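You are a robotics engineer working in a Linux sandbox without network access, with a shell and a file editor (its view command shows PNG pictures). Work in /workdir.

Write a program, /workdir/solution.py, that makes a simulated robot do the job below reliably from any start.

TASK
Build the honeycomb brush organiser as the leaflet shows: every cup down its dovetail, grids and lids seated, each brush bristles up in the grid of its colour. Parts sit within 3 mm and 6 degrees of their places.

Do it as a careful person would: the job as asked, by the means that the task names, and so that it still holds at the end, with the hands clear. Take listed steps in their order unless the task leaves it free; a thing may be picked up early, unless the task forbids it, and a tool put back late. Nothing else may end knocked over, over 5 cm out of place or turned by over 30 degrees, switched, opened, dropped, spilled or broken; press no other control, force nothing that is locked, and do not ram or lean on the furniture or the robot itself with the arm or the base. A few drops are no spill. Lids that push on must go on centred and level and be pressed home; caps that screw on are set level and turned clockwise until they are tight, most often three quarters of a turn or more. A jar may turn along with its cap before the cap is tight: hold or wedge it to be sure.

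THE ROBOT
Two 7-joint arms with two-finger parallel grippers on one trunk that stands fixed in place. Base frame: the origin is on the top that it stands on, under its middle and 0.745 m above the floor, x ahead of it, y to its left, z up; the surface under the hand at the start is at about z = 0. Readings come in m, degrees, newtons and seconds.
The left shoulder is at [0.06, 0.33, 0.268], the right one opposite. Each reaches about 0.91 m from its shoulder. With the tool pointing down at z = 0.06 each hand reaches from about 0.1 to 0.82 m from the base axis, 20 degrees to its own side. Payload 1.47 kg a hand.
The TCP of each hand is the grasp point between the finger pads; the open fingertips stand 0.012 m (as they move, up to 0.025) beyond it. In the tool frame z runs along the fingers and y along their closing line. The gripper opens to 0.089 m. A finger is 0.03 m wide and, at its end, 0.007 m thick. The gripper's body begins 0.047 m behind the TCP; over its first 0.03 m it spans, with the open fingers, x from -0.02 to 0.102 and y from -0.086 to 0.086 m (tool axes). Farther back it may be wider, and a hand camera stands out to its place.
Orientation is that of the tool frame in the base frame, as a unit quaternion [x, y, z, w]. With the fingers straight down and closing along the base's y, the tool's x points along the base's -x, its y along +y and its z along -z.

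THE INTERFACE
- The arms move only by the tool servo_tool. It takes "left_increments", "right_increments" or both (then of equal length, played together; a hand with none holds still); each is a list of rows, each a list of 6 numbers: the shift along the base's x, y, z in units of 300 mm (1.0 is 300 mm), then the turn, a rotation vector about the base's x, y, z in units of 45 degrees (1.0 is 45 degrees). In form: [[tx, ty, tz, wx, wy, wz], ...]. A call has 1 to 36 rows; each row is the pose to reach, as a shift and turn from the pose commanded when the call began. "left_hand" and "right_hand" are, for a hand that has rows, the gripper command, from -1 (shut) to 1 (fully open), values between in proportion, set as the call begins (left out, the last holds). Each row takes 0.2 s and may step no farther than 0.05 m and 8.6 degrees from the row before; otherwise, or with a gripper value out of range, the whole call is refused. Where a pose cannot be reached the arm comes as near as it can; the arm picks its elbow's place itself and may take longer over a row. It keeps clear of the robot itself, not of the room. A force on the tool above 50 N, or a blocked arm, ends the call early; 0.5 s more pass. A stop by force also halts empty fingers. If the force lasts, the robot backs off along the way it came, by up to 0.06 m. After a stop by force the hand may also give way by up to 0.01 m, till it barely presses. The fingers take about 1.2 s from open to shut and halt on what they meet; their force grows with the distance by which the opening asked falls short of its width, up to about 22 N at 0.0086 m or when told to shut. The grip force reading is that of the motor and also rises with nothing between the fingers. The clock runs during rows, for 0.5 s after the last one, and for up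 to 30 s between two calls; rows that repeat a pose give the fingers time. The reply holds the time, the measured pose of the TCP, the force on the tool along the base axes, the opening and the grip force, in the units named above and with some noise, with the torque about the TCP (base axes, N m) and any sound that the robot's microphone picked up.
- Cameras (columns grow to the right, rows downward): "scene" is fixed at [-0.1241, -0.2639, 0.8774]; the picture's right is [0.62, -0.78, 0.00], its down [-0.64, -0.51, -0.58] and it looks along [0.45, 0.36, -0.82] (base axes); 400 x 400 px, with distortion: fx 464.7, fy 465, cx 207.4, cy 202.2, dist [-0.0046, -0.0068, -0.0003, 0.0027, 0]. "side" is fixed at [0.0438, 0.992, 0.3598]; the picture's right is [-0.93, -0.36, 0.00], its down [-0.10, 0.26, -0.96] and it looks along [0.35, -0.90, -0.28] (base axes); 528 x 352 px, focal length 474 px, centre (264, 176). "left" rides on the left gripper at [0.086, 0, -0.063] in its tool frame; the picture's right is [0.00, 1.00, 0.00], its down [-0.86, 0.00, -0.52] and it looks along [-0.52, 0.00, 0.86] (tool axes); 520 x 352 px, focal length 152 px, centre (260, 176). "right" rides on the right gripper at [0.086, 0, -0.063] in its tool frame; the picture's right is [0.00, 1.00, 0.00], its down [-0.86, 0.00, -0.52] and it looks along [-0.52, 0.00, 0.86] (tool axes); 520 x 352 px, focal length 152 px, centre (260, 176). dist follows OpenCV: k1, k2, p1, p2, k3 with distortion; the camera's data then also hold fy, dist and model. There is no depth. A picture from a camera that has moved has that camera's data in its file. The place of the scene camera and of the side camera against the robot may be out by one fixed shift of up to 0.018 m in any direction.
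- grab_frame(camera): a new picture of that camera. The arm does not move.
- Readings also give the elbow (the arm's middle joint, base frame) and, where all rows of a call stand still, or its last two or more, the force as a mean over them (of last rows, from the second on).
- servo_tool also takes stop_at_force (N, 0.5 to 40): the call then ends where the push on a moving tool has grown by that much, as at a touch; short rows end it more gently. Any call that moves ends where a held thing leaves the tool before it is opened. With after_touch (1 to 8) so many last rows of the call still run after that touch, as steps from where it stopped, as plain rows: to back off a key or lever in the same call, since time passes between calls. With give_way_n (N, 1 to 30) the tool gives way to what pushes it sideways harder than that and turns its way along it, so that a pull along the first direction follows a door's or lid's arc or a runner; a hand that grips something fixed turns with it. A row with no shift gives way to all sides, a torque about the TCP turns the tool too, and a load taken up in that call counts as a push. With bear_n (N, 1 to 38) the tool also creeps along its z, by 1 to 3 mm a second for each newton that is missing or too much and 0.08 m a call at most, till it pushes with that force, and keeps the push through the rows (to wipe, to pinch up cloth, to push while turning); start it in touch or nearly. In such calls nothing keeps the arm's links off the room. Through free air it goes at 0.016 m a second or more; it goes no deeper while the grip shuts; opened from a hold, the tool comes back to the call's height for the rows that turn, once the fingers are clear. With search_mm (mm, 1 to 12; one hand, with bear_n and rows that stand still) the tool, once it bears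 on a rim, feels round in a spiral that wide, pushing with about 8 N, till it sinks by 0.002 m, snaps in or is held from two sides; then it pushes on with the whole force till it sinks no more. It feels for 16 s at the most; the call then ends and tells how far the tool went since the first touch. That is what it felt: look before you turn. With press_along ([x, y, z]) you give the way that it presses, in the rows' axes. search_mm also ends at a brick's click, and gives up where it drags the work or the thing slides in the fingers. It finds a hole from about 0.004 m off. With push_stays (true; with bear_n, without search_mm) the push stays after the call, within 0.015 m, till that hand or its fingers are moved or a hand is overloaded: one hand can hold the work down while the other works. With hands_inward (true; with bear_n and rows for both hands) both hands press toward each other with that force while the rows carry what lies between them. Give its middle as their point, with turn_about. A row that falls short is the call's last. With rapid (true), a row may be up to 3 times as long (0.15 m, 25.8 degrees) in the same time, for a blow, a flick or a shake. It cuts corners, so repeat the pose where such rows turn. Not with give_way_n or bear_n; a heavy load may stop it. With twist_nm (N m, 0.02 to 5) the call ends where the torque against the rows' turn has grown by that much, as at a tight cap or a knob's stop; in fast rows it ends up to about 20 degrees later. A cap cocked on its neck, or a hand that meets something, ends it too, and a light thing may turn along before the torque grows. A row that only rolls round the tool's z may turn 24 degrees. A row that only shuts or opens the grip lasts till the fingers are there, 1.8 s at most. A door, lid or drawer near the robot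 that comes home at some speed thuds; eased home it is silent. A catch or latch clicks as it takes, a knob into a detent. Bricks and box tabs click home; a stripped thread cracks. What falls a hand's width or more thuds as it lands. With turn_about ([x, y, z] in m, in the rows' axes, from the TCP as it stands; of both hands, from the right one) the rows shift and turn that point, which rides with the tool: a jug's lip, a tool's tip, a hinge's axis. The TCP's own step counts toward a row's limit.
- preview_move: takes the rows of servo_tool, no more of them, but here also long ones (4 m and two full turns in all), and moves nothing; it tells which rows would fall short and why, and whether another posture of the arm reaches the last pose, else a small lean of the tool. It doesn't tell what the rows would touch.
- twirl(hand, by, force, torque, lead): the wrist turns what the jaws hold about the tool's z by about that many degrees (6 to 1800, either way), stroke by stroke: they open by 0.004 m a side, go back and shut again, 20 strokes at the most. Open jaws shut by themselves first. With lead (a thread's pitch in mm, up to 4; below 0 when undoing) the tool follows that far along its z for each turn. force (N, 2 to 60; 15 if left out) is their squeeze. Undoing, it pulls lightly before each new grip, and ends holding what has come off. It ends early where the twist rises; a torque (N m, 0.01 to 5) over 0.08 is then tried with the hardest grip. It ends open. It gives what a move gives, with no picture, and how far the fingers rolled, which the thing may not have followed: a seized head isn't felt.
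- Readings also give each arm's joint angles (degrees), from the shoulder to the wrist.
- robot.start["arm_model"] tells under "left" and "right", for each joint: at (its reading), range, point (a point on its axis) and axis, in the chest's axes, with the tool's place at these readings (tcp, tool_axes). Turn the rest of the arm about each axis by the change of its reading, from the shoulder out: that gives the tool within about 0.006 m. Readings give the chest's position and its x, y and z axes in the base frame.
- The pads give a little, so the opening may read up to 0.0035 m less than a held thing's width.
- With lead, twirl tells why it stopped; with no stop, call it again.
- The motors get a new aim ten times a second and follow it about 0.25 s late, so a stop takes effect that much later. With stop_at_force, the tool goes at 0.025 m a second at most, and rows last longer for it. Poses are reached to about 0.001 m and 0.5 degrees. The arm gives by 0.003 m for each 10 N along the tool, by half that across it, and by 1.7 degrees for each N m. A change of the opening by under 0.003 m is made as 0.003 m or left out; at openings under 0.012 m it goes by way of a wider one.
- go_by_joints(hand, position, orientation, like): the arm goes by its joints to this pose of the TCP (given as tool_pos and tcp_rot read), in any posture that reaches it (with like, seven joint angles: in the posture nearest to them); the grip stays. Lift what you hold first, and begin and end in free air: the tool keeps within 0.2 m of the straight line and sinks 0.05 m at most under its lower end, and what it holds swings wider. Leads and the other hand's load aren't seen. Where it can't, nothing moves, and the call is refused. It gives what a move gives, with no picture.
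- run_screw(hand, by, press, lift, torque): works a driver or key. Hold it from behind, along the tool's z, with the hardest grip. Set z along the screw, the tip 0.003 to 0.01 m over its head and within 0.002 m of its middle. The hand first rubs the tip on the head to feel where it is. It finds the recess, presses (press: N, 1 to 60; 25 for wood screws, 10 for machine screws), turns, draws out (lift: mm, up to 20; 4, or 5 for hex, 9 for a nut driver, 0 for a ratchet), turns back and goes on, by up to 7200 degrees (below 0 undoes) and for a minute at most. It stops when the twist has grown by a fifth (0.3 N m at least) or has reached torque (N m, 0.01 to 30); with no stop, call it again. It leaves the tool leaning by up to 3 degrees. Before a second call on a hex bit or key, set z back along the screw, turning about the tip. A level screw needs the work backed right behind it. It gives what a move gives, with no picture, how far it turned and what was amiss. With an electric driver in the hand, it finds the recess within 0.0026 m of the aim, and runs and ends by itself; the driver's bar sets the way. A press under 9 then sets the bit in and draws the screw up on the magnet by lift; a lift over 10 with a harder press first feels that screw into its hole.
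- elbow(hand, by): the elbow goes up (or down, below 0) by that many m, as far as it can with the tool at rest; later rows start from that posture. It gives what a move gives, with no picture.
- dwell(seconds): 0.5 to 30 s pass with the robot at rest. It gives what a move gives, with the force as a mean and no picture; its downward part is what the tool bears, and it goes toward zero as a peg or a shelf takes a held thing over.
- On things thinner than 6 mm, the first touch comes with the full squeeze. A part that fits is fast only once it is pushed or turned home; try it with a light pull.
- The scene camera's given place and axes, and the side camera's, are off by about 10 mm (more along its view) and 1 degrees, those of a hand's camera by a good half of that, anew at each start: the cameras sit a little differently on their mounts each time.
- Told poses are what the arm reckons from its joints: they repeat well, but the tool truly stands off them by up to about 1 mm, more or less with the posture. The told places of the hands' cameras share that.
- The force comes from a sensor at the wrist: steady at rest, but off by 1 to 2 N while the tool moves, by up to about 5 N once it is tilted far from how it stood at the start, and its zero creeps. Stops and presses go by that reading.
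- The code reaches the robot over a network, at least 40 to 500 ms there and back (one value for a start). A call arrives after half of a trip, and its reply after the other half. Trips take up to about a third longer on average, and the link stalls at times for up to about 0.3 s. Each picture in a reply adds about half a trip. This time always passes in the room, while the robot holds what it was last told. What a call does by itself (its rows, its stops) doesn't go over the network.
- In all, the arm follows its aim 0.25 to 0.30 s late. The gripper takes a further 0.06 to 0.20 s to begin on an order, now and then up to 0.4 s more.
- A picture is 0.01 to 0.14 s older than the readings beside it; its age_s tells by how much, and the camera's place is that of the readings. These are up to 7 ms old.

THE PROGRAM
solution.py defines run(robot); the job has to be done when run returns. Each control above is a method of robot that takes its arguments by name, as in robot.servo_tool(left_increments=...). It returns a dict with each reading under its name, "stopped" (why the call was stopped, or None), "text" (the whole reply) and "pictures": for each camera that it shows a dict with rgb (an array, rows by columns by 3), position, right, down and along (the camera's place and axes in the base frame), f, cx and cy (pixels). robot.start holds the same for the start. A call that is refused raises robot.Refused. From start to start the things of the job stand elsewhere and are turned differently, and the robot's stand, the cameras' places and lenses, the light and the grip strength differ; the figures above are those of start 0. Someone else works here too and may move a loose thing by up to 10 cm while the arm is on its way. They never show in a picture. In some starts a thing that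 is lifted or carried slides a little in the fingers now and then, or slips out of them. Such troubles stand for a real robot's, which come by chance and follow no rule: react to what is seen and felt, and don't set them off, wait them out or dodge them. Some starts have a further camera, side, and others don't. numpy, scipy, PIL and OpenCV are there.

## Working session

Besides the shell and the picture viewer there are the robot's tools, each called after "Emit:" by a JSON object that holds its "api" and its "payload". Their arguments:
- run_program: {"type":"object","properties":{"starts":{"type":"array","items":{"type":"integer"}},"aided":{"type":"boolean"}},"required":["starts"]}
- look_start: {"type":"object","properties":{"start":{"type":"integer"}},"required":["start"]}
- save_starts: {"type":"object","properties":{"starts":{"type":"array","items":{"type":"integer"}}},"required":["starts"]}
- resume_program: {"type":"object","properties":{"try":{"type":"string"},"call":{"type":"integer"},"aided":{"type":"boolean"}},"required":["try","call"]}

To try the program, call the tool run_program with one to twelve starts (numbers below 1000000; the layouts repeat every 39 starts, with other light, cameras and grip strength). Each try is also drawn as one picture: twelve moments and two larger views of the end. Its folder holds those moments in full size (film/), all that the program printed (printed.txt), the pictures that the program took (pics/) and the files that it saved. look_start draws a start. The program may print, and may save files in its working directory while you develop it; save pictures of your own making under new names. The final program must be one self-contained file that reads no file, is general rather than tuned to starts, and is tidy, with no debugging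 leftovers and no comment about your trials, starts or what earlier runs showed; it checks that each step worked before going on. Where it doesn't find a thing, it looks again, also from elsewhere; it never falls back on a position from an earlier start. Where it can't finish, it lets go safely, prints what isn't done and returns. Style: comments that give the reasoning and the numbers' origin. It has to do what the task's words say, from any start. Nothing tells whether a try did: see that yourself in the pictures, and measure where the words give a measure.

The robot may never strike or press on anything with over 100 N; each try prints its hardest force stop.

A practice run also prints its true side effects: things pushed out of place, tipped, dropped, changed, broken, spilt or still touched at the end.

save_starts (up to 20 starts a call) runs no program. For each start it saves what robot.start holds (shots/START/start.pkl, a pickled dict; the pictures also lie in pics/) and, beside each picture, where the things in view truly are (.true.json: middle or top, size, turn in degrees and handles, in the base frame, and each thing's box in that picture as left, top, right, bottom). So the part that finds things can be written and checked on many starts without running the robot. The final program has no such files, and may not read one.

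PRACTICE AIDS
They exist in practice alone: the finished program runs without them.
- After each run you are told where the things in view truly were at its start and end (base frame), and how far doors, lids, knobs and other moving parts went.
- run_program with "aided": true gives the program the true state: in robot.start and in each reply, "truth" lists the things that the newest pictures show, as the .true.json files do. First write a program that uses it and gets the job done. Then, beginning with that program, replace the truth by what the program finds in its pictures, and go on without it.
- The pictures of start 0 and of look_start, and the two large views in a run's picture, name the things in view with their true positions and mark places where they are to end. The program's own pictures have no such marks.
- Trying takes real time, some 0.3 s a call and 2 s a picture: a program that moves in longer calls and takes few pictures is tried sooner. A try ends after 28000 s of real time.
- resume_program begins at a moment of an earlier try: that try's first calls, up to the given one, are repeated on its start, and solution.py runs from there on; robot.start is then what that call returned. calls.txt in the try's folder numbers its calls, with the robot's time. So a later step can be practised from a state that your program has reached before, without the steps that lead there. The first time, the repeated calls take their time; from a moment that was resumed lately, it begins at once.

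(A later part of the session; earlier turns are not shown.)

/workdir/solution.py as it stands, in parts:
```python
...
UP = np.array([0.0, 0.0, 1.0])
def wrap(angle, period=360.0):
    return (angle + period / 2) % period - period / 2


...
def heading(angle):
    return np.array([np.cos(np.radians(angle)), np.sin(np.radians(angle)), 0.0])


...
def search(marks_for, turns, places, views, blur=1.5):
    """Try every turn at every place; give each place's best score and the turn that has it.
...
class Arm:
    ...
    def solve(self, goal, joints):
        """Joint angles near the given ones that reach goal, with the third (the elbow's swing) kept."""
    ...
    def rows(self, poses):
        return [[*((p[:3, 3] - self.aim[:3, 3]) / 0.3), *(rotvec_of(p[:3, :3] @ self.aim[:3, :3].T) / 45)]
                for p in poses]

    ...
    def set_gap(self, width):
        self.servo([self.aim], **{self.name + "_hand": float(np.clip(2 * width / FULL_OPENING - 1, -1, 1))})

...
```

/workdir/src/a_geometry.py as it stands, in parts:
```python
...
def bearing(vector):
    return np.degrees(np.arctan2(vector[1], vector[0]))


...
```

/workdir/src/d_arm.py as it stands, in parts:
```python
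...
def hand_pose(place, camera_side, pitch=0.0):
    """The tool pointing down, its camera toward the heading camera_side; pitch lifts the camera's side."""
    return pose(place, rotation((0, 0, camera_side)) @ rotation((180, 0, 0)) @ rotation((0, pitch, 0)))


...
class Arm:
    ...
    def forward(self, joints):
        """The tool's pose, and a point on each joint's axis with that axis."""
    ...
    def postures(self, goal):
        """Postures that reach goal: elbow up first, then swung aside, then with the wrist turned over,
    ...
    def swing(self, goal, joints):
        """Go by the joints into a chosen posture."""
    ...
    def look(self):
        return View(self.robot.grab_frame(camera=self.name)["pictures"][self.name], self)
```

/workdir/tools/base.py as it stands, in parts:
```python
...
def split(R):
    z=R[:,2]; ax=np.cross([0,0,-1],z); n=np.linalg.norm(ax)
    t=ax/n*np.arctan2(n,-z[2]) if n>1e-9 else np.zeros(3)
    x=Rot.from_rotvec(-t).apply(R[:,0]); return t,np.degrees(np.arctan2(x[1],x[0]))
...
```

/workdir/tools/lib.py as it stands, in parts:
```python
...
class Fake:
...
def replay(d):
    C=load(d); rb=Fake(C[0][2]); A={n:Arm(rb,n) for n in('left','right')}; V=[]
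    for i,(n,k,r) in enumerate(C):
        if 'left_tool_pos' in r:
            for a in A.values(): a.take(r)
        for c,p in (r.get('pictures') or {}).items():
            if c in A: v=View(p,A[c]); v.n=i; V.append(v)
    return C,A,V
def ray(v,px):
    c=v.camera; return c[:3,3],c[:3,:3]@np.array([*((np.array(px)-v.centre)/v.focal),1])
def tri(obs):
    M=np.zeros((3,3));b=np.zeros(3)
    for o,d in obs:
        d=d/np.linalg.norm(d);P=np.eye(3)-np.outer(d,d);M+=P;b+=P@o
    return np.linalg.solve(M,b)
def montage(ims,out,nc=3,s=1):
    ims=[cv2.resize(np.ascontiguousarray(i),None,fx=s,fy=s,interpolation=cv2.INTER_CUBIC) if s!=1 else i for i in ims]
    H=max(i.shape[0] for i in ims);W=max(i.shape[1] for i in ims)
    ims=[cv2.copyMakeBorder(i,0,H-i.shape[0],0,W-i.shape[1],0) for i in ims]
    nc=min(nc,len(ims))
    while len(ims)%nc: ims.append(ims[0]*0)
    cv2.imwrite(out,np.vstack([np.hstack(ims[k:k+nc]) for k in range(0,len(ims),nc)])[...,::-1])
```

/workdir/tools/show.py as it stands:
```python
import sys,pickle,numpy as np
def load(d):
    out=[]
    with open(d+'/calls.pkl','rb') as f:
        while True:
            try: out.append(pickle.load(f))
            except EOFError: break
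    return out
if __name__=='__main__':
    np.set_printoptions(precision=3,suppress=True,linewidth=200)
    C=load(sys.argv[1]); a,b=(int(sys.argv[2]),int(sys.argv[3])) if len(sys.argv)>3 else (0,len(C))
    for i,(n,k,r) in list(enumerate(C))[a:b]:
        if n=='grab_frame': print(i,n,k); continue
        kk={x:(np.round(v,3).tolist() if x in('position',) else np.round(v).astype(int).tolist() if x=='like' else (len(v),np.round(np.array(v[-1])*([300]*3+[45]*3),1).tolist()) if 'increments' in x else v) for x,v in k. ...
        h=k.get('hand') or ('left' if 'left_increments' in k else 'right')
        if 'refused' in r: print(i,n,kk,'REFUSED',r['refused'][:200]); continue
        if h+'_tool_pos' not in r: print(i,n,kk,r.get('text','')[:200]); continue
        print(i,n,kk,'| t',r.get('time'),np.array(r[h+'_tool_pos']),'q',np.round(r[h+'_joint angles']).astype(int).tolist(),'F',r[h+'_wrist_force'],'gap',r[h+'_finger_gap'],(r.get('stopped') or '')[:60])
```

View /workdir/v/a.png

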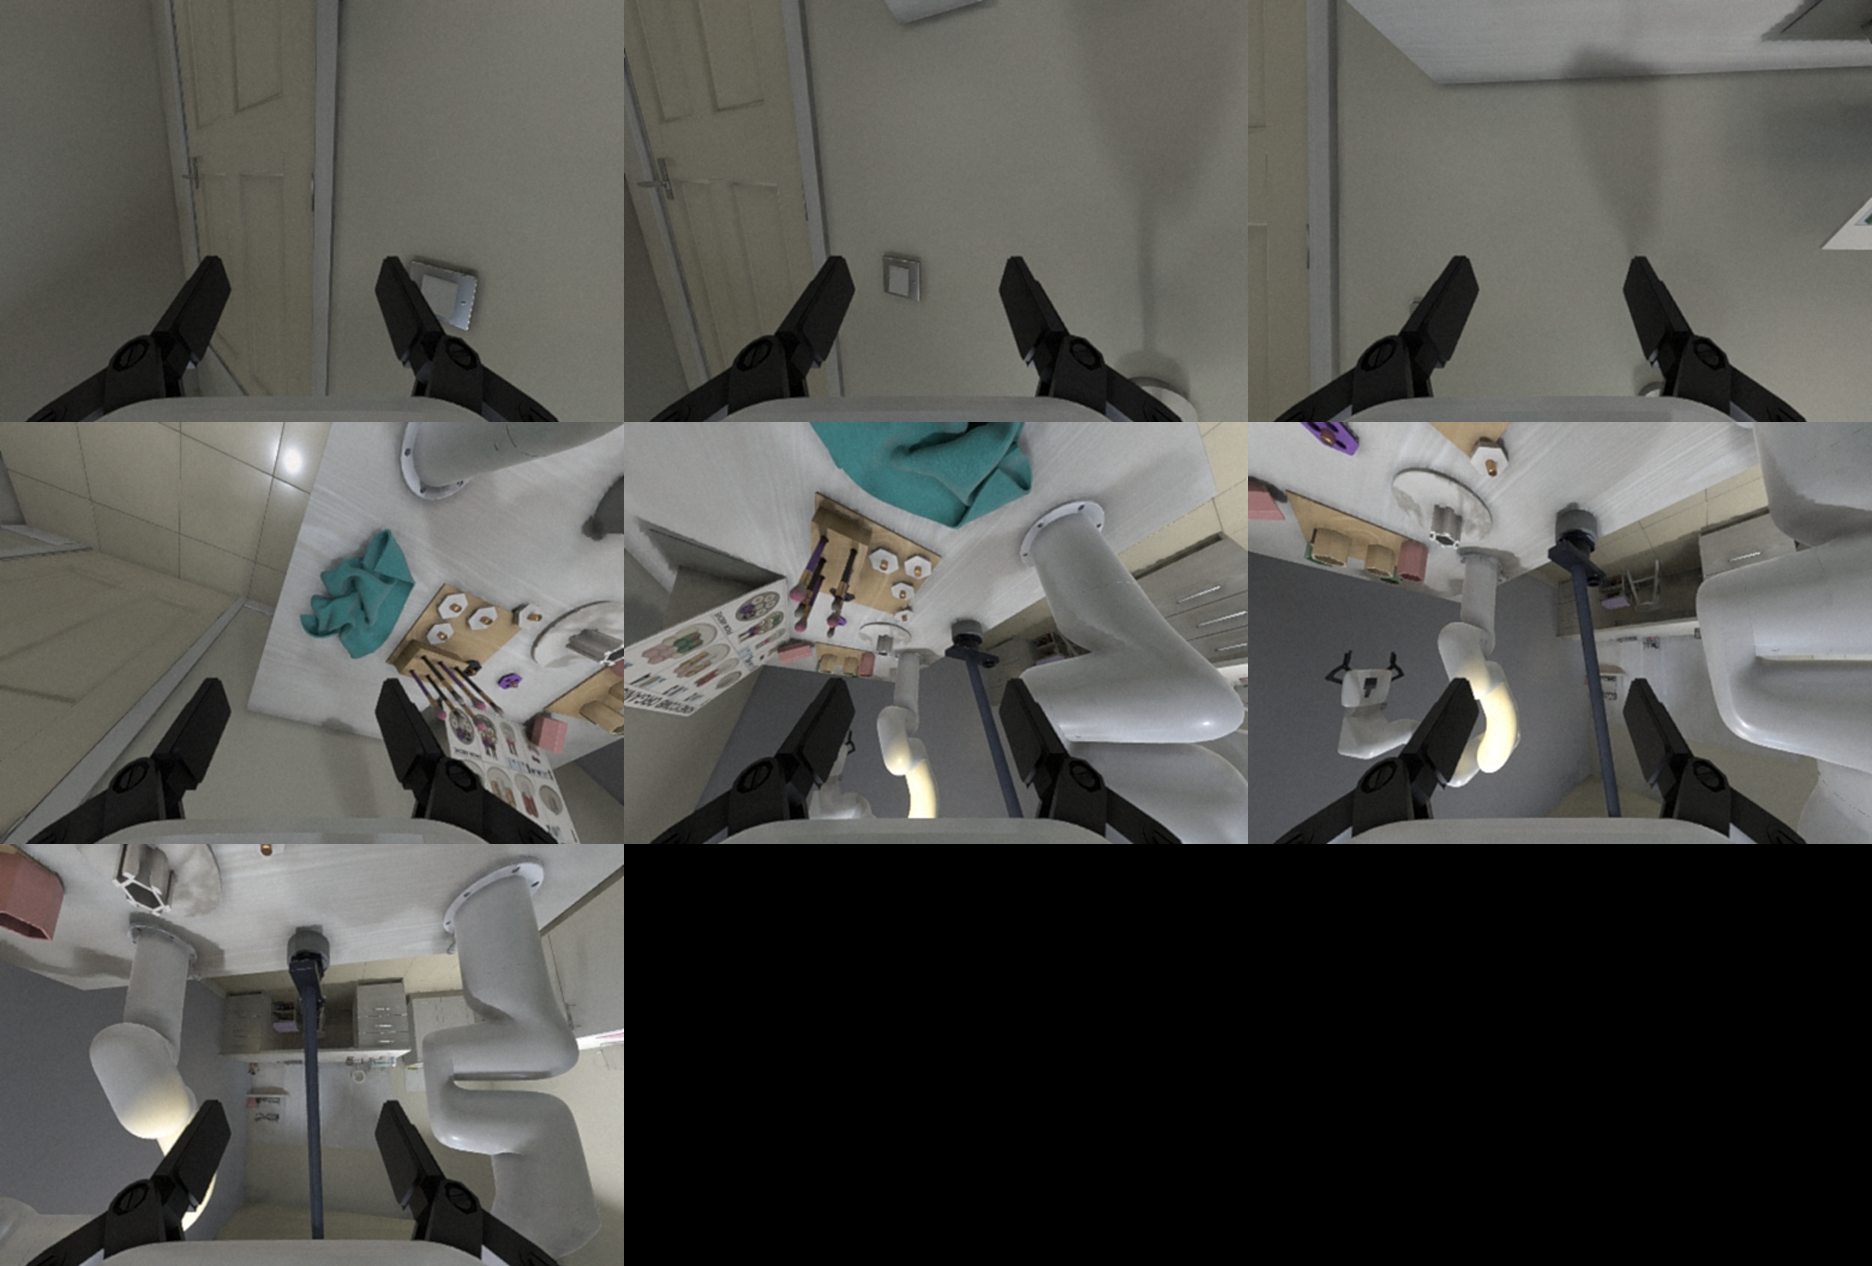

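```bash
cd /workdir && cat > tools/x_room.py <<'EOF'
def run(robot):
    L,R=Arm(robot,'left'),Arm(robot,'right')
    def go(a,T):
        q=list(a.postures(T))
        if not q: print('none'); return False
        try: a.swing(T,q[0]); return True
        except Setback as e: print(e); return False
    p=(.25,.62,.30); go(L,hand_pose(p,bearing(L.shoulder-np.array(p))+35))
    p=(.30,-.45,.30); go(R,hand_pose(p,bearing(R.shoulder-np.array(p))-35))
    for p,side,pitch in (((.42,-.42,.42),230,-95),((.38,-.2,.42),215,-100),((.36,-.05,.42),215,-100)):
        if go(R,hand_pose(p,side,pitch)): R.look()
    p=(.30,-.45,.30); go(R,hand_pose(p,bearing(R.shoulder-np.array(p))-35))
    for p,side,pitch in (((.40,.42,.42),130,-95),((.38,.2,.42),145,-100)):
        if go(L,hand_pose(p,side,pitch)): L.look()
EOF
./py - <<'EOF'
from lib import *
st=pickle.load(open('shots/9/start.pkl','rb')); R=Arm(Fake(st),'right');L=Arm(Fake(st),'left')
for a,p,side,pitch in ((R,(.42,-.42,.42),230,-95),(R,(.38,-.2,.42),215,-100),(R,(.36,-.05,.42),215,-100),(L,(.40,.42,.42),130,-95),(L,(.38,.2,.42),145,-100)):
    q=list(a.postures(hand_pose(p,side,pitch))); print(q[:1], a.forward(q[0])[1][[3,5,6]].ravel() if q else '')
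C,A,V=replay('runs/008_start9')
print(tri([ray(V[3],(440,312)),ray(V[4],(340,318))]))
print('switch',tri([ray(V[2],(370,245)),ray(V[3],(231,231))]))
print('mast', [ (v.n) for v in V])
EOF
```

```text
[array([-57.874, -18.945,   0.   , 142.043,  84.344, 107.681,  56.815])] [ 0.036 -0.291  0.562  0.211 -0.57   0.44   0.324 -0.534  0.407]
[array([ 17.96 , -72.081,   0.   , 170.869, 137.559,  25.304,  42.622])] [-0.19  -0.411  0.408  0.143 -0.303  0.432  0.259 -0.285  0.394]
[array([ 57.335, -19.474,   0.   , 169.426,  23.152, -72.186, 168.468])] [ 0.034 -0.37   0.562  0.163 -0.17   0.304  0.239 -0.135  0.394]
[array([-61.382, -21.078,   0.   , 143.862,  82.42 , 110.647,  56.788])] [0.033 0.281 0.56  0.191 0.57  0.44  0.304 0.534 0.407]
[array([ 18.031, -72.037,   0.   , 170.854, 137.719,  25.281,  42.461])] [-0.19   0.411  0.408  0.144  0.303  0.432  0.259  0.285  0.394]
[ 0.733 -0.107  0.513]
switch [ 0.724 -0.498  0.441]
mast [0, 0, 4, 6, 8, 10, 12, 14, 16]
```

```bash
cd /workdir && ./py - <<'EOF'
s=open('tools/x_room.py').read()
s=s.replace(",((.36,-.05,.42),215,-100)):","):").replace("((.42,-.42,.42),230,-95),((.38,-.2,.42),215,-100)","((.44,-.42,.40),220,-85),((.42,-.27,.40),205,-85),((.42,-.12,.36),200,-80)")
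s=s[:s.index("    for p,side,pitch in (((.40,.42")]
open('tools/x_room.py','w').write(s)
from lib import *
st=pickle.load(open('shots/9/start.pkl','rb')); R=Arm(Fake(st),'right');L=Arm(Fake(st),'left')
for p,side,pitch in (((.44,-.42,.40),220,-85),((.42,-.27,.40),205,-85),((.42,-.12,.36),200,-80)):
    a=R;q=list(a.postures(hand_pose(p,side,pitch))); print(q[:1], a.forward(q[0])[1][[3,5,6]].ravel() if q else '')
EOF
cat src/*.py tools/x_room.py tools/rec.py > solution.py
```

```text
[array([-52.22 , -28.146,   0.   , 146.353,  84.546,  89.587,  61.722])] [ 0.004 -0.257  0.551  0.211 -0.525  0.457  0.326 -0.516  0.413]
[array([ 10.116, -63.522,   0.   , 165.018, 112.561,  16.086,  65.289])] [-0.175 -0.372  0.445  0.171 -0.31   0.453  0.285 -0.333  0.413]
[array([  57.693,  -51.067,  -25.   ,  160.512, -127.55 ,   29.95 ,  -65.13 ])] [-0.027 -0.509  0.489  0.22  -0.266  0.434  0.281 -0.17   0.386]
```

Emit:
{"api": "run_program", "payload": {"starts": [9], "aided": true}}

```text
start 9: the program ran to its end; ended at 22 s after 9 calls; force stops 0; side effects: none; picture: runs/009_start9/film.png
truly, at the start (base frame, m): honeycomb stand middle [0.211, 0.188, 0.036], turned -170.0 degrees; tall hexagon cup middle [0.223, 0.385, 0.054], turned -79.0 degrees; black brush grid middle [0.37, 0.008, 0.022], turned -27.0 degrees; black eye brush middle [0.365, -0.066, 0.088], turned -90.0 degrees; black eye brush middle [0.408, -0.111, 0.088], turned -90.0 degrees; black eye brush middle [0.365, -0.156, 0.088], turned -90.0 degrees; tall hexagon cup middle [0.476, 0.406, 0.043], turned -101.0 degrees; purple brush grid middle [0.37, 0.158, 0.014], turned 110.0 degrees; purple cheek brush middle [0.408, -0.066, 0.088], turned -90.0 degrees; purple cheek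 brush middle [0.365, -0.111, 0.088], turned -90.0 degrees; purple cheek brush middle [0.408, -0.156, 0.088], turned -90.0 degrees; medium hexagon cup middle [0.278, 0.475, 0.043], turned -96.0 degrees; hexagon lid middle [0.211, 0.016, 0.02], turned 119.0 degrees; medium hexagon cup middle [0.366, 0.484, 0.043], turned -177.0 degrees; hexagon lid middle [0.25, -0.075, 0.022], turned -90.0 degrees; low hexagon cup middle [0.238, 0.583, 0.032], turned 12.0 degrees
truly, at the end (base frame, m): honeycomb stand middle [0.211, 0.188, 0.036], turned -170.0 degrees; tall hexagon cup middle [0.223, 0.385, 0.054], turned -79.0 degrees; black brush grid middle [0.37, 0.008, 0.022], turned -27.0 degrees; black eye brush middle [0.365, -0.066, 0.088], turned -90.0 degrees; black eye brush middle [0.408, -0.111, 0.088], turned -90.0 degrees; black eye brush middle [0.365, -0.156, 0.088], turned -90.0 degrees; tall hexagon cup middle [0.476, 0.406, 0.043], turned -101.0 degrees; purple brush grid middle [0.37, 0.158, 0.014], turned 110.0 degrees; purple cheek brush middle [0.408, -0.066, 0.088], turned -90.0 degrees; purple cheek brush middle [0.365, -0.111, 0.088], turned -90.0 degrees; purple cheek brush middle [0.408, -0.156, 0.088], turned -90.0 degrees; medium hexagon cup middle [0.278, 0.475, 0.043], turned -96.0 degrees; hexagon lid middle [0.211, 0.016, 0.02], turned 119.0 degrees; medium hexagon cup middle [0.366, 0.484, 0.043], turned -177.0 degrees; hexagon lid middle [0.25, -0.075, 0.022], turned -90.0 degrees; low hexagon cup middle [0.238, 0.583, 0.032], turned 12.0 degrees
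calls 9 sim 21.9 real 16 cpu 0
```

```bash
cd /workdir && ./py tools/show.py runs/009_start9 | grep -v grab; ./py - <<'EOF'
from lib import *
C,A,V=replay('runs/009_start9')
montage([v.rgb for v in V[2:]],'v/a.png',2,1.6)
EOF
```

```text
0 start {} | t 0.0 [ 0.357 -0.161  0.349] q [64, -30, -25, 122, -12, 86, -138] F [0.0, 0.0, 0.0] gap 0.0888 
1 go_by_joints {'hand': 'left', 'position': [0.25, 0.62, 0.3], 'like': [-57, -26, 0, 130, 0, 76, -145]} | t 2.6 [0.25 0.62 0.3 ] q [-53, -26, -3, 130, -1, 76, -144] F [0.0, 0.1, 0.3] gap 0.0888 
2 go_by_joints {'hand': 'right', 'position': [0.3, -0.45, 0.3], 'like': [-27, -42, 0, 141, 0, 82, -145]} | t 5.2 [ 0.3   -0.451  0.3  ] q [-24, -42, -2, 141, -2, 82, -143] F [0.1, -0.1, 0.2] gap 0.0888 
3 go_by_joints {'hand': 'right', 'position': [0.44, -0.42, 0.4], 'like': [-52, -28, 0, 146, 85, 90, 62]} | t 10.1 [ 0.44 -0.42  0.4 ] q [-49, -28, -3, 146, 84, 88, 62] F [0.0, 0.0, 0.5] gap 0.0888 
5 go_by_joints {'hand': 'right', 'position': [0.42, -0.27, 0.4], 'like': [10, -64, 0, 165, 113, 16, 65]} | t 12.6 [ 0.42 -0.27  0.4 ] q [10, -64, 0, 165, 113, 17, 65] F [0.3, -0.1, 0.7] gap 0.0888 
7 go_by_joints {'hand': 'right', 'position': [0.42, -0.12, 0.36], 'like': [58, -51, -25, 161, -128, 30, -65]} | t 18.3 [ 0.42 -0.12  0.36] q [55, -50, -23, 160, -128, 28, -63] F [0.2, -0.2, 0.6] gap 0.0888 
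9 go_by_joints {'hand': 'right', 'position': [0.3, -0.45, 0.3], 'like': [-27, -42, 0, 141, 0, 82, -145]} | t 21.9 [ 0.3  -0.45  0.3 ] q [-24, -42, -2, 141, -2, 82, -143] F [0.2, -0.1, 0.1] gap 0.0888 
```

View /workdir/v/a.png

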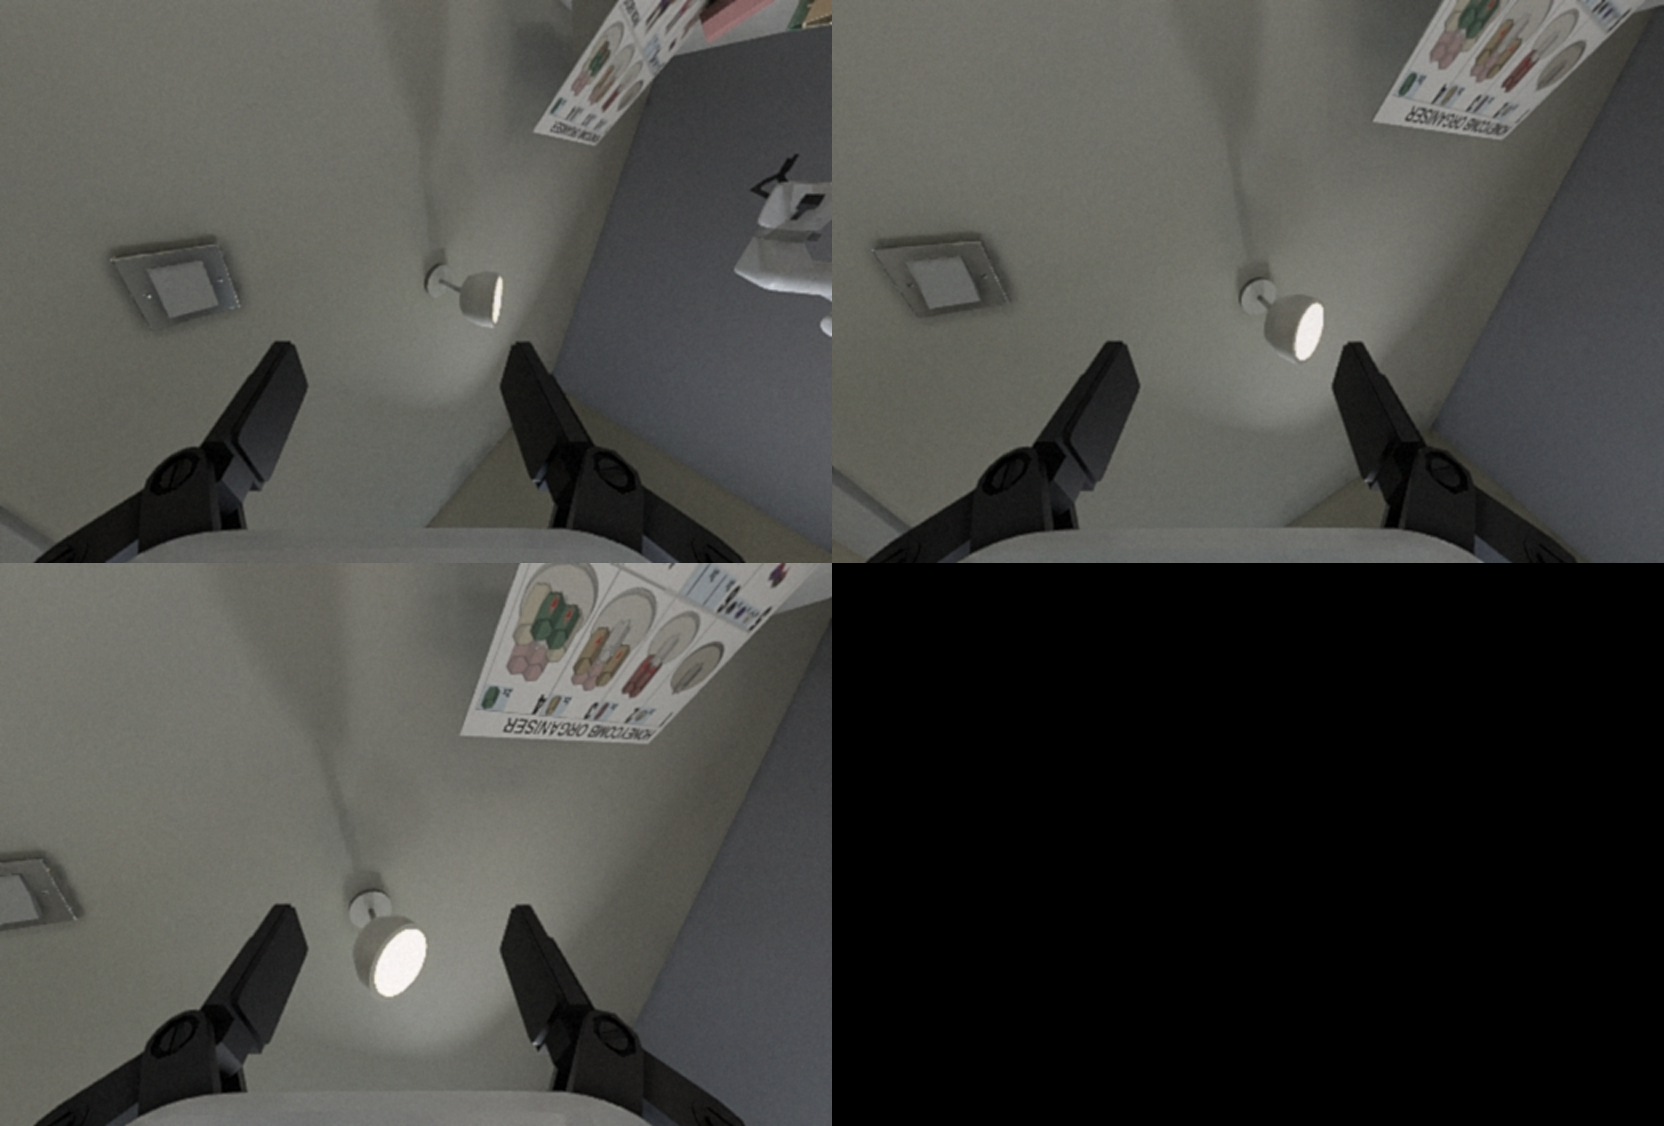

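```bash
cd /workdir && ./py - <<'EOF'
from lib import *
C,A,V=replay('runs/009_start9'); V=V[2:]
def P(a,b,c): return tri([ray(V[0],np.array(a)/1.6),ray(V[1],(np.array(b)-(832,0))/1.6),ray(V[2],(np.array(c)-(0,563))/1.6)])
print('face',P((497,300),(1309,331),(400,962)))
print('top',P((495,323),(1303,360),(388,995)),'bottom',P((500,276),(1314,303),(412,928)))
print('base',P((441,281),(1259,297),(370,910)))
print('leaf',P((534,132),(1373,122),(460,736)),P((597,145),(1505,139),(651,743)))
C,A,V=replay('runs/008_start9'); V=V[2:]
def o(k,p): return ray(V[k],(np.array(p)-((k%3)*624,(k//3)*422))/1.2)
# mast: intersect rays with plane y=0
for k,p in ((4,(975,660)),(4,(1013,815)),(5,(1580,575)),(5,(1613,812)),(4,(967,630)),(5,(1577,520)),(4,(946,650)),(4,(997,662)),(5,(1550,552))):
    e,d=o(k,p); print(k,p,e-d*e[1]/d[1])
EOF
./py - <<'EOF'
from lib import *
ims=[]
for k in range(0,39,2):
    st=pickle.load(open(f'shots/{k}/start.pkl','rb')); ims.append(st['pictures']['side']['rgb'])
montage(ims,'v/a.png',5,.75)
EOF
```

```text
face [ 0.599 -0.078  0.562]
top [ 0.582 -0.1    0.597] bottom [ 0.616 -0.056  0.524]
base [ 0.735 -0.095  0.566]
leaf [0.636 0.017 0.271] [0.664 0.445 0.274]
4 (975, 660) [-0.01   0.     0.118]
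4 (1013, 815) [-0.072  0.     0.47 ]
5 (1580, 575) [-0.002  0.     0.129]
5 (1613, 812) [-0.121  0.     0.67 ]
4 (967, 630) [ 0.01 -0.    0.02]
5 (1577, 520) [ 0.005  0.    -0.007]
4 (946, 650) [0.093 0.    0.108]
4 (997, 662) [-0.105  0.     0.107]
5 (1550, 552) [0.099 0.    0.122]
```

View /workdir/v/a.png

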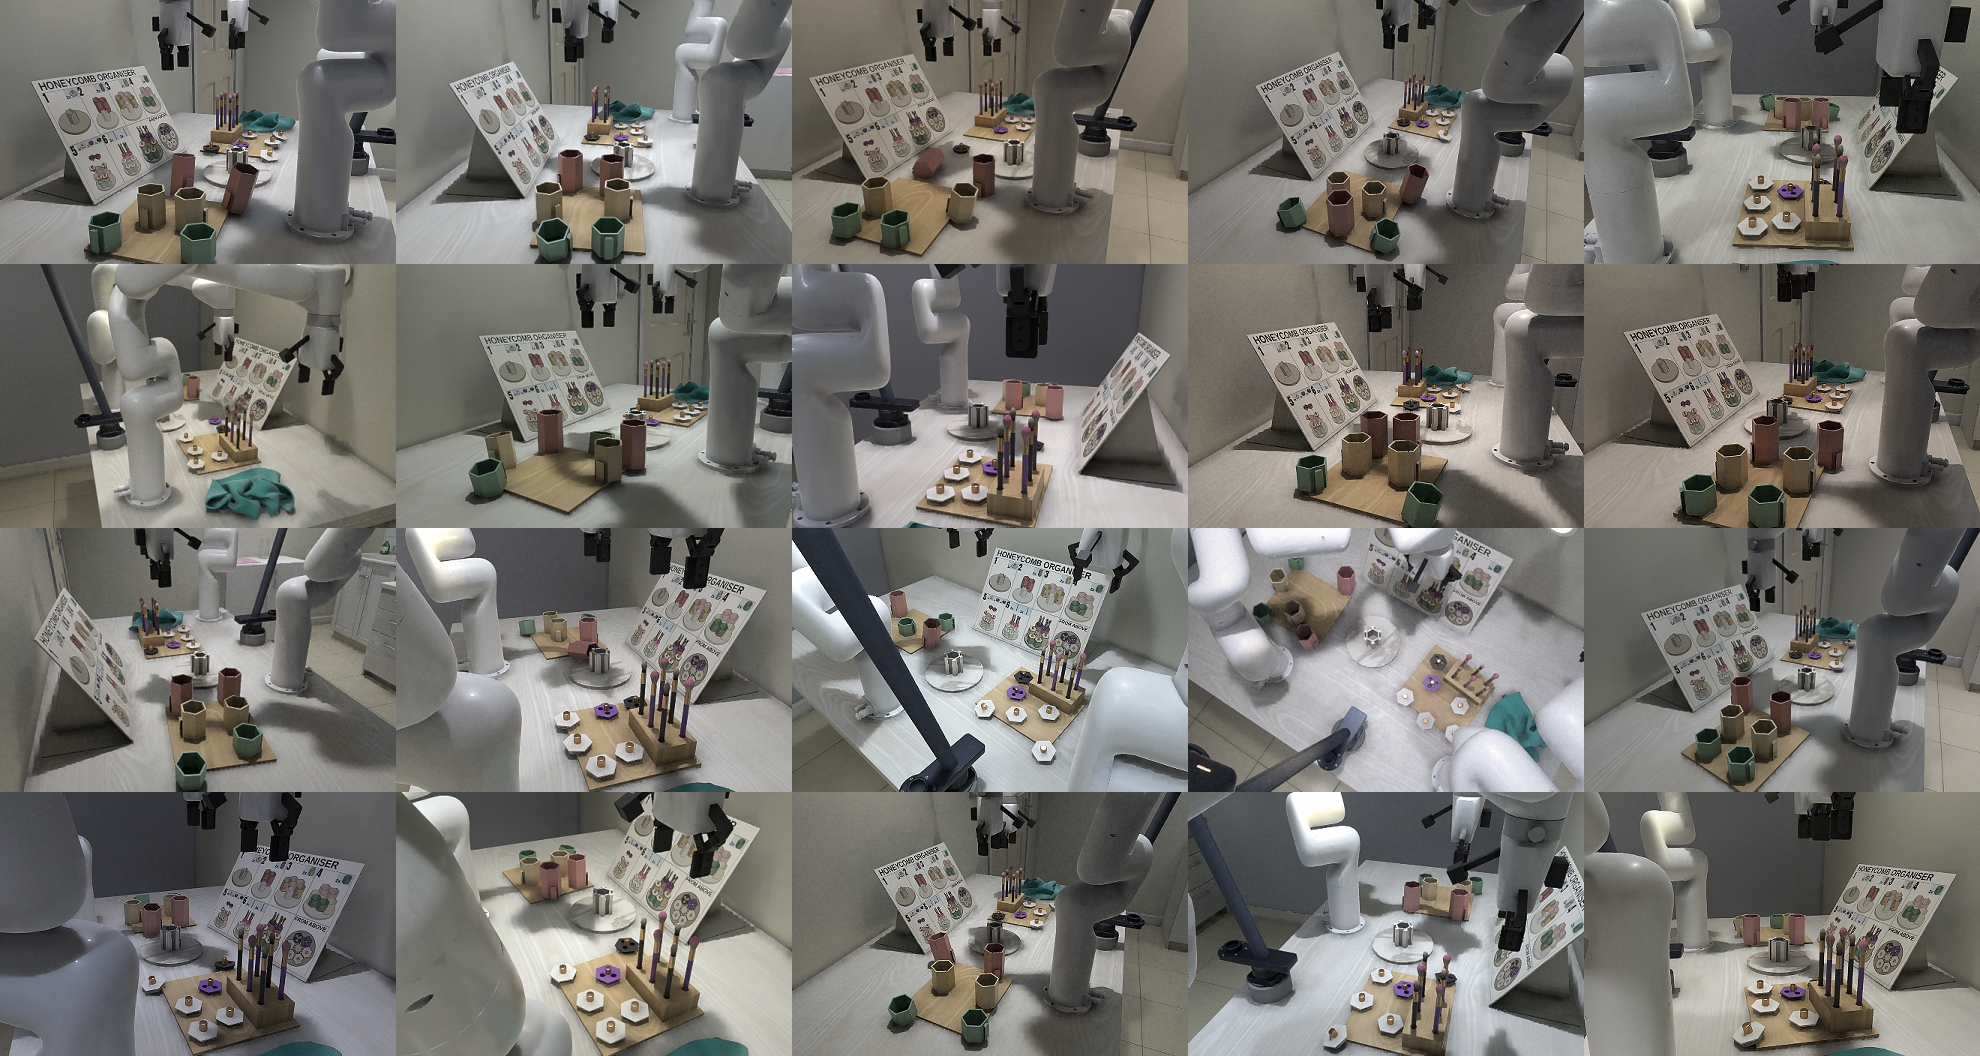

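```bash
cd /workdir && cat > tools/x_reach.py <<'EOF'
import re
def run(robot):
    L,R=Arm(robot,'left'),Arm(robot,'right')
    def go(a,T,k=0):
        q=list(a.postures(T))
        if not q: print('none'); return False
        try: a.swing(T,q[k]); return True
        except Setback as e: print(T[:3,3],e); return False
    def prev(a,T):
        t=robot.preview_move(**{a.name+'_increments':a.rows([T])})['text']
        return ' '.join(l for l in t.split('\n'))[:420]
    p=(.25,.62,.33); go(L,hand_pose(p,bearing(L.shoulder-np.array(p))+35))
    go(R,hand_pose((.33,.05,.25),20))
    for x in (.26,.22,.18,.14):
        for y in (.1,.2,.28):
            print('R',x,y,prev(R,hand_pose((x,y,.2),20)))
    for x in (.28,.26,.24,.22,.2,.18):
        print(x,go(R,hand_pose((x,.17,.22),20)),R.joints)
    go(R,hand_pose((.33,.05,.25),20))
    p=(.1,.85,.30); go(L,hand_pose(p,bearing(L.shoulder-np.array(p))+35)); print(L.joints)
    for x in (.26,.22,.18,.14):
        for y in (.1,.2,.28):
            print('R',x,y,prev(R,hand_pose((x,y,.2),20)))
    for x in (.28,.26,.24,.22,.2,.18):
        print(x,go(R,hand_pose((x,.17,.22),20)),R.joints)
    go(R,hand_pose((.33,.05,.25),20))
EOF
cat src/*.py tools/x_reach.py tools/rec.py > solution.py
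```

```text
(no output)
```

Emit:
{"api": "run_program", "payload": {"starts": [9], "aided": true}}

```text
start 9: the program ran to its end; ended at 29 s after 41 calls; force stops 0; side effects: none; picture: runs/010_start9/film.png
truly, at the start (base frame, m): honeycomb stand middle [0.211, 0.188, 0.036], turned -170.0 degrees; tall hexagon cup middle [0.223, 0.385, 0.054], turned -79.0 degrees; black brush grid middle [0.37, 0.008, 0.022], turned -27.0 degrees; black eye brush middle [0.365, -0.066, 0.088], turned -90.0 degrees; black eye brush middle [0.408, -0.111, 0.088], turned -90.0 degrees; black eye brush middle [0.365, -0.156, 0.088], turned -90.0 degrees; tall hexagon cup middle [0.476, 0.406, 0.043], turned -101.0 degrees; purple brush grid middle [0.37, 0.158, 0.014], turned 110.0 degrees; purple cheek brush middle [0.408, -0.066, 0.088], turned -90.0 degrees; purple cheek brush middle [0.365, -0.111, 0.088], turned -90.0 degrees; purple cheek brush middle [0.408, -0.156, 0.088], turned -90.0 degrees; medium hexagon cup middle [0.278, 0.475, 0.043], turned -96.0 degrees; hexagon lid middle [0.211, 0.016, 0.02], turned 119.0 degrees; medium hexagon cup middle [0.366, 0.484, 0.043], turned -177.0 degrees; hexagon lid middle [0.25, -0.075, 0.022], turned -90.0 degrees; low hexagon cup middle [0.238, 0.583, 0.032], turned 12.0 degrees
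truly, at the end (base frame, m): honeycomb stand middle [0.211, 0.188, 0.036], turned -170.0 degrees; tall hexagon cup middle [0.223, 0.385, 0.054], turned -79.0 degrees; black brush grid middle [0.37, 0.008, 0.022], turned -27.0 degrees; black eye brush middle [0.365, -0.066, 0.088], turned -90.0 degrees; black eye brush middle [0.408, -0.111, 0.088], turned -90.0 degrees; black eye brush middle [0.365, -0.156, 0.088], turned -90.0 degrees; tall hexagon cup middle [0.476, 0.406, 0.043], turned -101.0 degrees; purple brush grid middle [0.37, 0.158, 0.014], turned 110.0 degrees; purple cheek brush middle [0.408, -0.066, 0.088], turned -90.0 degrees; purple cheek brush middle [0.365, -0.111, 0.088], turned -90.0 degrees; purple cheek brush middle [0.408, -0.156, 0.088], turned -90.0 degrees; medium hexagon cup middle [0.278, 0.475, 0.043], turned -96.0 degrees; hexagon lid middle [0.211, 0.016, 0.02], turned 119.0 degrees; medium hexagon cup middle [0.366, 0.484, 0.043], turned -177.0 degrees; hexagon lid middle [0.25, -0.075, 0.022], turned -90.0 degrees; low hexagon cup middle [0.238, 0.583, 0.032], turned 12.0 degrees
 hand would fall short: row 1 (row 1: the arm would meet the other arm; short by 0.117 m and 0.0 degrees; no clear posture reaches the last pose from here)
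0.28 True [64.4 14.9  2.1 99.5 -0.7 65.7 46.6]
0.26 True [ 65.6  13.5   3.  101.4  -0.9  65.3  48.8]
0.24 True [ 66.7  12.1   3.9 103.2  -1.   64.7  50.9]
0.22 True [ 67.8  11.    4.9 104.8  -1.2  64.3  53.1]
   REFUSED go_by_joints it found no way there; nothing moved
[0.2  0.17 0.22] the right arm cannot swing there: it found no way there; nothing moved
0.2 False [ 67.8  11.    4.9 104.8  -1.2  64.3  53.1]
   REFUSED go_by_joints it found no way there; nothing moved
[0.18 0.17 0.22] the right arm cannot swing there: it found no way there; nothing moved
0.18 False [ 67.8  11.    4.9 104.8  -1.2  64.3  53.1]
[ -83.9    8.4   -1.9   95.     0.3   76.7 -145.1]
R 0.26 0.1 every row is in reach
R 0.26 0.2 every row is in reach
R 0.26 0.28 every row is in reach
R 0.22 0.1 every row is in reach
R 0.22 0.2 every row is in reach
R 0.22 0.28 right hand would fall short: row 1 (row 1: the arm would meet the other arm; short by 0.035 m and 0.0 degrees; no clear posture reaches the last pose from here; it does with the tool turned by [6.0, 14.0, 0.0] degrees about the base axes)
R 0.18 0.1 every row is in reach
R 0.18 0.2 right hand would fall short: row 1 (row 1: the arm would meet the other arm; short by 0.019 m and 0.0 degrees; no clear posture reaches the last pose from here; it does with the tool turned by [14.0, 5.0, 0.0] degrees about the base axes)
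R 0.18 0.28 right hand would fall short: row 1 (row 1: the arm would meet the other arm; short by 0.084 m and 0.0 degrees; no clear posture reaches the last pose from here)
R 0.14 0.1 every row is in reach
R 0.14 0.2 right hand would fall short: row 1 (row 1: the arm would meet the other arm; short by 0.026 m and 0.0 degrees; no clear posture reaches the last pose from here; it does with the tool turned by [14.0, 5.0, 0.0] degrees about the base axes)
R 0.14 0.28 right hand would fall short: row 1 (row 1: the arm would meet the other arm; short by 0.111 m and 0.0 degrees; no clear posture reaches the last pose from here)
0.28 True [62.3 15.   4.3 99.5 -1.3 65.7 47. ]
0.26 True [ 63.5  13.5   5.3 101.5  -1.5  65.1  49.2]
0.24 True [ 64.6  12.2   6.1 103.1  -1.6  64.8  51.3]
0.22 True [ 70.2  11.    2.2 104.8  -0.6  64.3  52.6]
0.2 True [ 71.3   9.9   3.3 106.2  -0.8  64.   54.9]
0.18 True [ 72.5   8.9   4.4 107.4  -0.9  63.7  57.2]
calls 39 sim 29.2 real 23 cpu 0
```

```bash
cd /workdir && cut -c1-420 runs/010_start9/printed.txt
```

```text
R 0.26 0.1 every row is in reach
R 0.26 0.2 every row is in reach
R 0.26 0.28 every row is in reach
R 0.22 0.1 every row is in reach
R 0.22 0.2 every row is in reach
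R 0.22 0.28 right hand would fall short: row 1 (row 1: the arm would meet the other arm; short by 0.028 m and 0.0 degrees; no clear posture reaches the last pose from here; it does with the tool turned by [6.0, 14.0, 0.0] degrees about the base axes)
R 0.18 0.1 every row is in reach
R 0.18 0.2 right hand would fall short: row 1 (row 1: the arm would meet the other arm; short by 0.044 m and 0.0 degrees; no clear posture reaches the last pose from here)
R 0.18 0.28 right hand would fall short: row 1 (row 1: the arm would meet the other arm; short by 0.065 m and 0.0 degrees; no clear posture reaches the last pose from here)
R 0.14 0.1 every row is in reach
R 0.14 0.2 right hand would fall short: row 1 (row 1: the arm would meet the other arm; short by 0.076 m and 0.0 degrees; no clear posture reaches the last pose from here)
R 0.14 0.28 right hand would fall short: row 1 (row 1: the arm would meet the other arm; short by 0.117 m and 0.0 degrees; no clear posture reaches the last pose from here)
0.28 True [64.4 14.9  2.1 99.5 -0.7 65.7 46.6]
0.26 True [ 65.6  13.5   3.  101.4  -0.9  65.3  48.8]
0.24 True [ 66.7  12.1   3.9 103.2  -1.   64.7  50.9]
0.22 True [ 67.8  11.    4.9 104.8  -1.2  64.3  53.1]
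   REFUSED go_by_joints it found no way there; nothing moved
[0.2  0.17 0.22] the right arm cannot swing there: it found no way there; nothing moved
0.2 False [ 67.8  11.    4.9 104.8  -1.2  64.3  53.1]
   REFUSED go_by_joints it found no way there; nothing moved
[0.18 0.17 0.22] the right arm cannot swing there: it found no way there; nothing moved
0.18 False [ 67.8  11.    4.9 104.8  -1.2  64.3  53.1]
[ -83.9    8.4   -1.9   95.     0.3   76.7 -145.1]
R 0.26 0.1 every row is in reach
R 0.26 0.2 every row is in reach
R 0.26 0.28 every row is in reach
R 0.22 0.1 every row is in reach
R 0.22 0.2 every row is in reach
R 0.22 0.28 right hand would fall short: row 1 (row 1: the arm would meet the other arm; short by 0.035 m and 0.0 degrees; no clear posture reaches the last pose from here; it does with the tool turned by [6.0, 14.0, 0.0] degrees about the base axes)
R 0.18 0.1 every row is in reach
R 0.18 0.2 right hand would fall short: row 1 (row 1: the arm would meet the other arm; short by 0.019 m and 0.0 degrees; no clear posture reaches the last pose from here; it does with the tool turned by [14.0, 5.0, 0.0] degrees about the base axes)
R 0.18 0.28 right hand would fall short: row 1 (row 1: the arm would meet the other arm; short by 0.084 m and 0.0 degrees; no clear posture reaches the last pose from here)
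R 0.14 0.1 every row is in reach
R 0.14 0.2 right hand would fall short: row 1 (row 1: the arm would meet the other arm; short by 0.026 m and 0.0 degrees; no clear posture reaches the last pose from here; it does with the tool turned by [14.0, 5.0, 0.0] degrees about the base axes)
R 0.14 0.28 right hand would fall short: row 1 (row 1: the arm would meet the other arm; short by 0.111 m and 0.0 degrees; no clear posture reaches the last pose from here)
0.28 True [62.3 15.   4.3 99.5 -1.3 65.7 47. ]
0.26 True [ 63.5  13.5   5.3 101.5  -1.5  65.1  49.2]
0.24 True [ 64.6  12.2   6.1 103.1  -1.6  64.8  51.3]
0.22 True [ 70.2  11.    2.2 104.8  -0.6  64.3  52.6]
0.2 True [ 71.3   9.9   3.3 106.2  -0.8  64.   54.9]
0.18 True [ 72.5   8.9   4.4 107.4  -0.9  63.7  57.2]
calls 39 sim 29.2 real 23 cpu 0
```

```bash
cd /workdir && cat > tools/x_reach.py <<'EOF'
import re
def run(robot):
    L,R=Arm(robot,'left'),Arm(robot,'right')
    p=(.25,-.5,.30); T=hand_pose(p,bearing(R.shoulder-np.array(p))-35); R.swing(T,next(R.postures(T)))
    S=L.shoulder*[1,1,0]; out=-25
    L.set_gap(.062)
    for swing,over in ((0,0),(35,0),(-35,0),(70,0),(-70,0),(0,1),(35,1),(-35,1)):
        for rel in (0,50,100,150,-150,-100,-50):
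            T=hand_pose(S+heading(out)*.27+UP*.25,out+rel)
            q=L.solve(T,[-out,-20,swing,140,180*over,70-140*over,rel+180*over])
            if q is None: print(swing,over,rel,'noik'); continue
            q=wrap(q); 
            if np.abs(q[4])>174: q[4]=np.sign(q[4])*174
            if np.abs(q[6])>174: continue
            try: L.swing(T,q)
            except Setback as e: print(swing,over,rel,'refused',q.round()); continue
            res=[]
            for z in (.07,.12,.2):
                rs=np.arange(.27,.105,-.01)
                t=robot.preview_move(left_increments=L.rows([hand_pose(S+heading(out)*r+UP*z,out+rel) for r in rs]))['text']
                m=re.search(r'\(row (\d+): ([^;]*)',t)
                res.append('%.2f %s'%(rs[int(m.group(1))-1],m.group(2)[-14:]) if m else 'all' if 'every' in t else t[:200])
            print(swing,over,rel,L.joints.round().astype(int).tolist(),res)
EOF
cat src/*.py tools/x_reach.py tools/rec.py > solution.py
```

```text
(no output)
```

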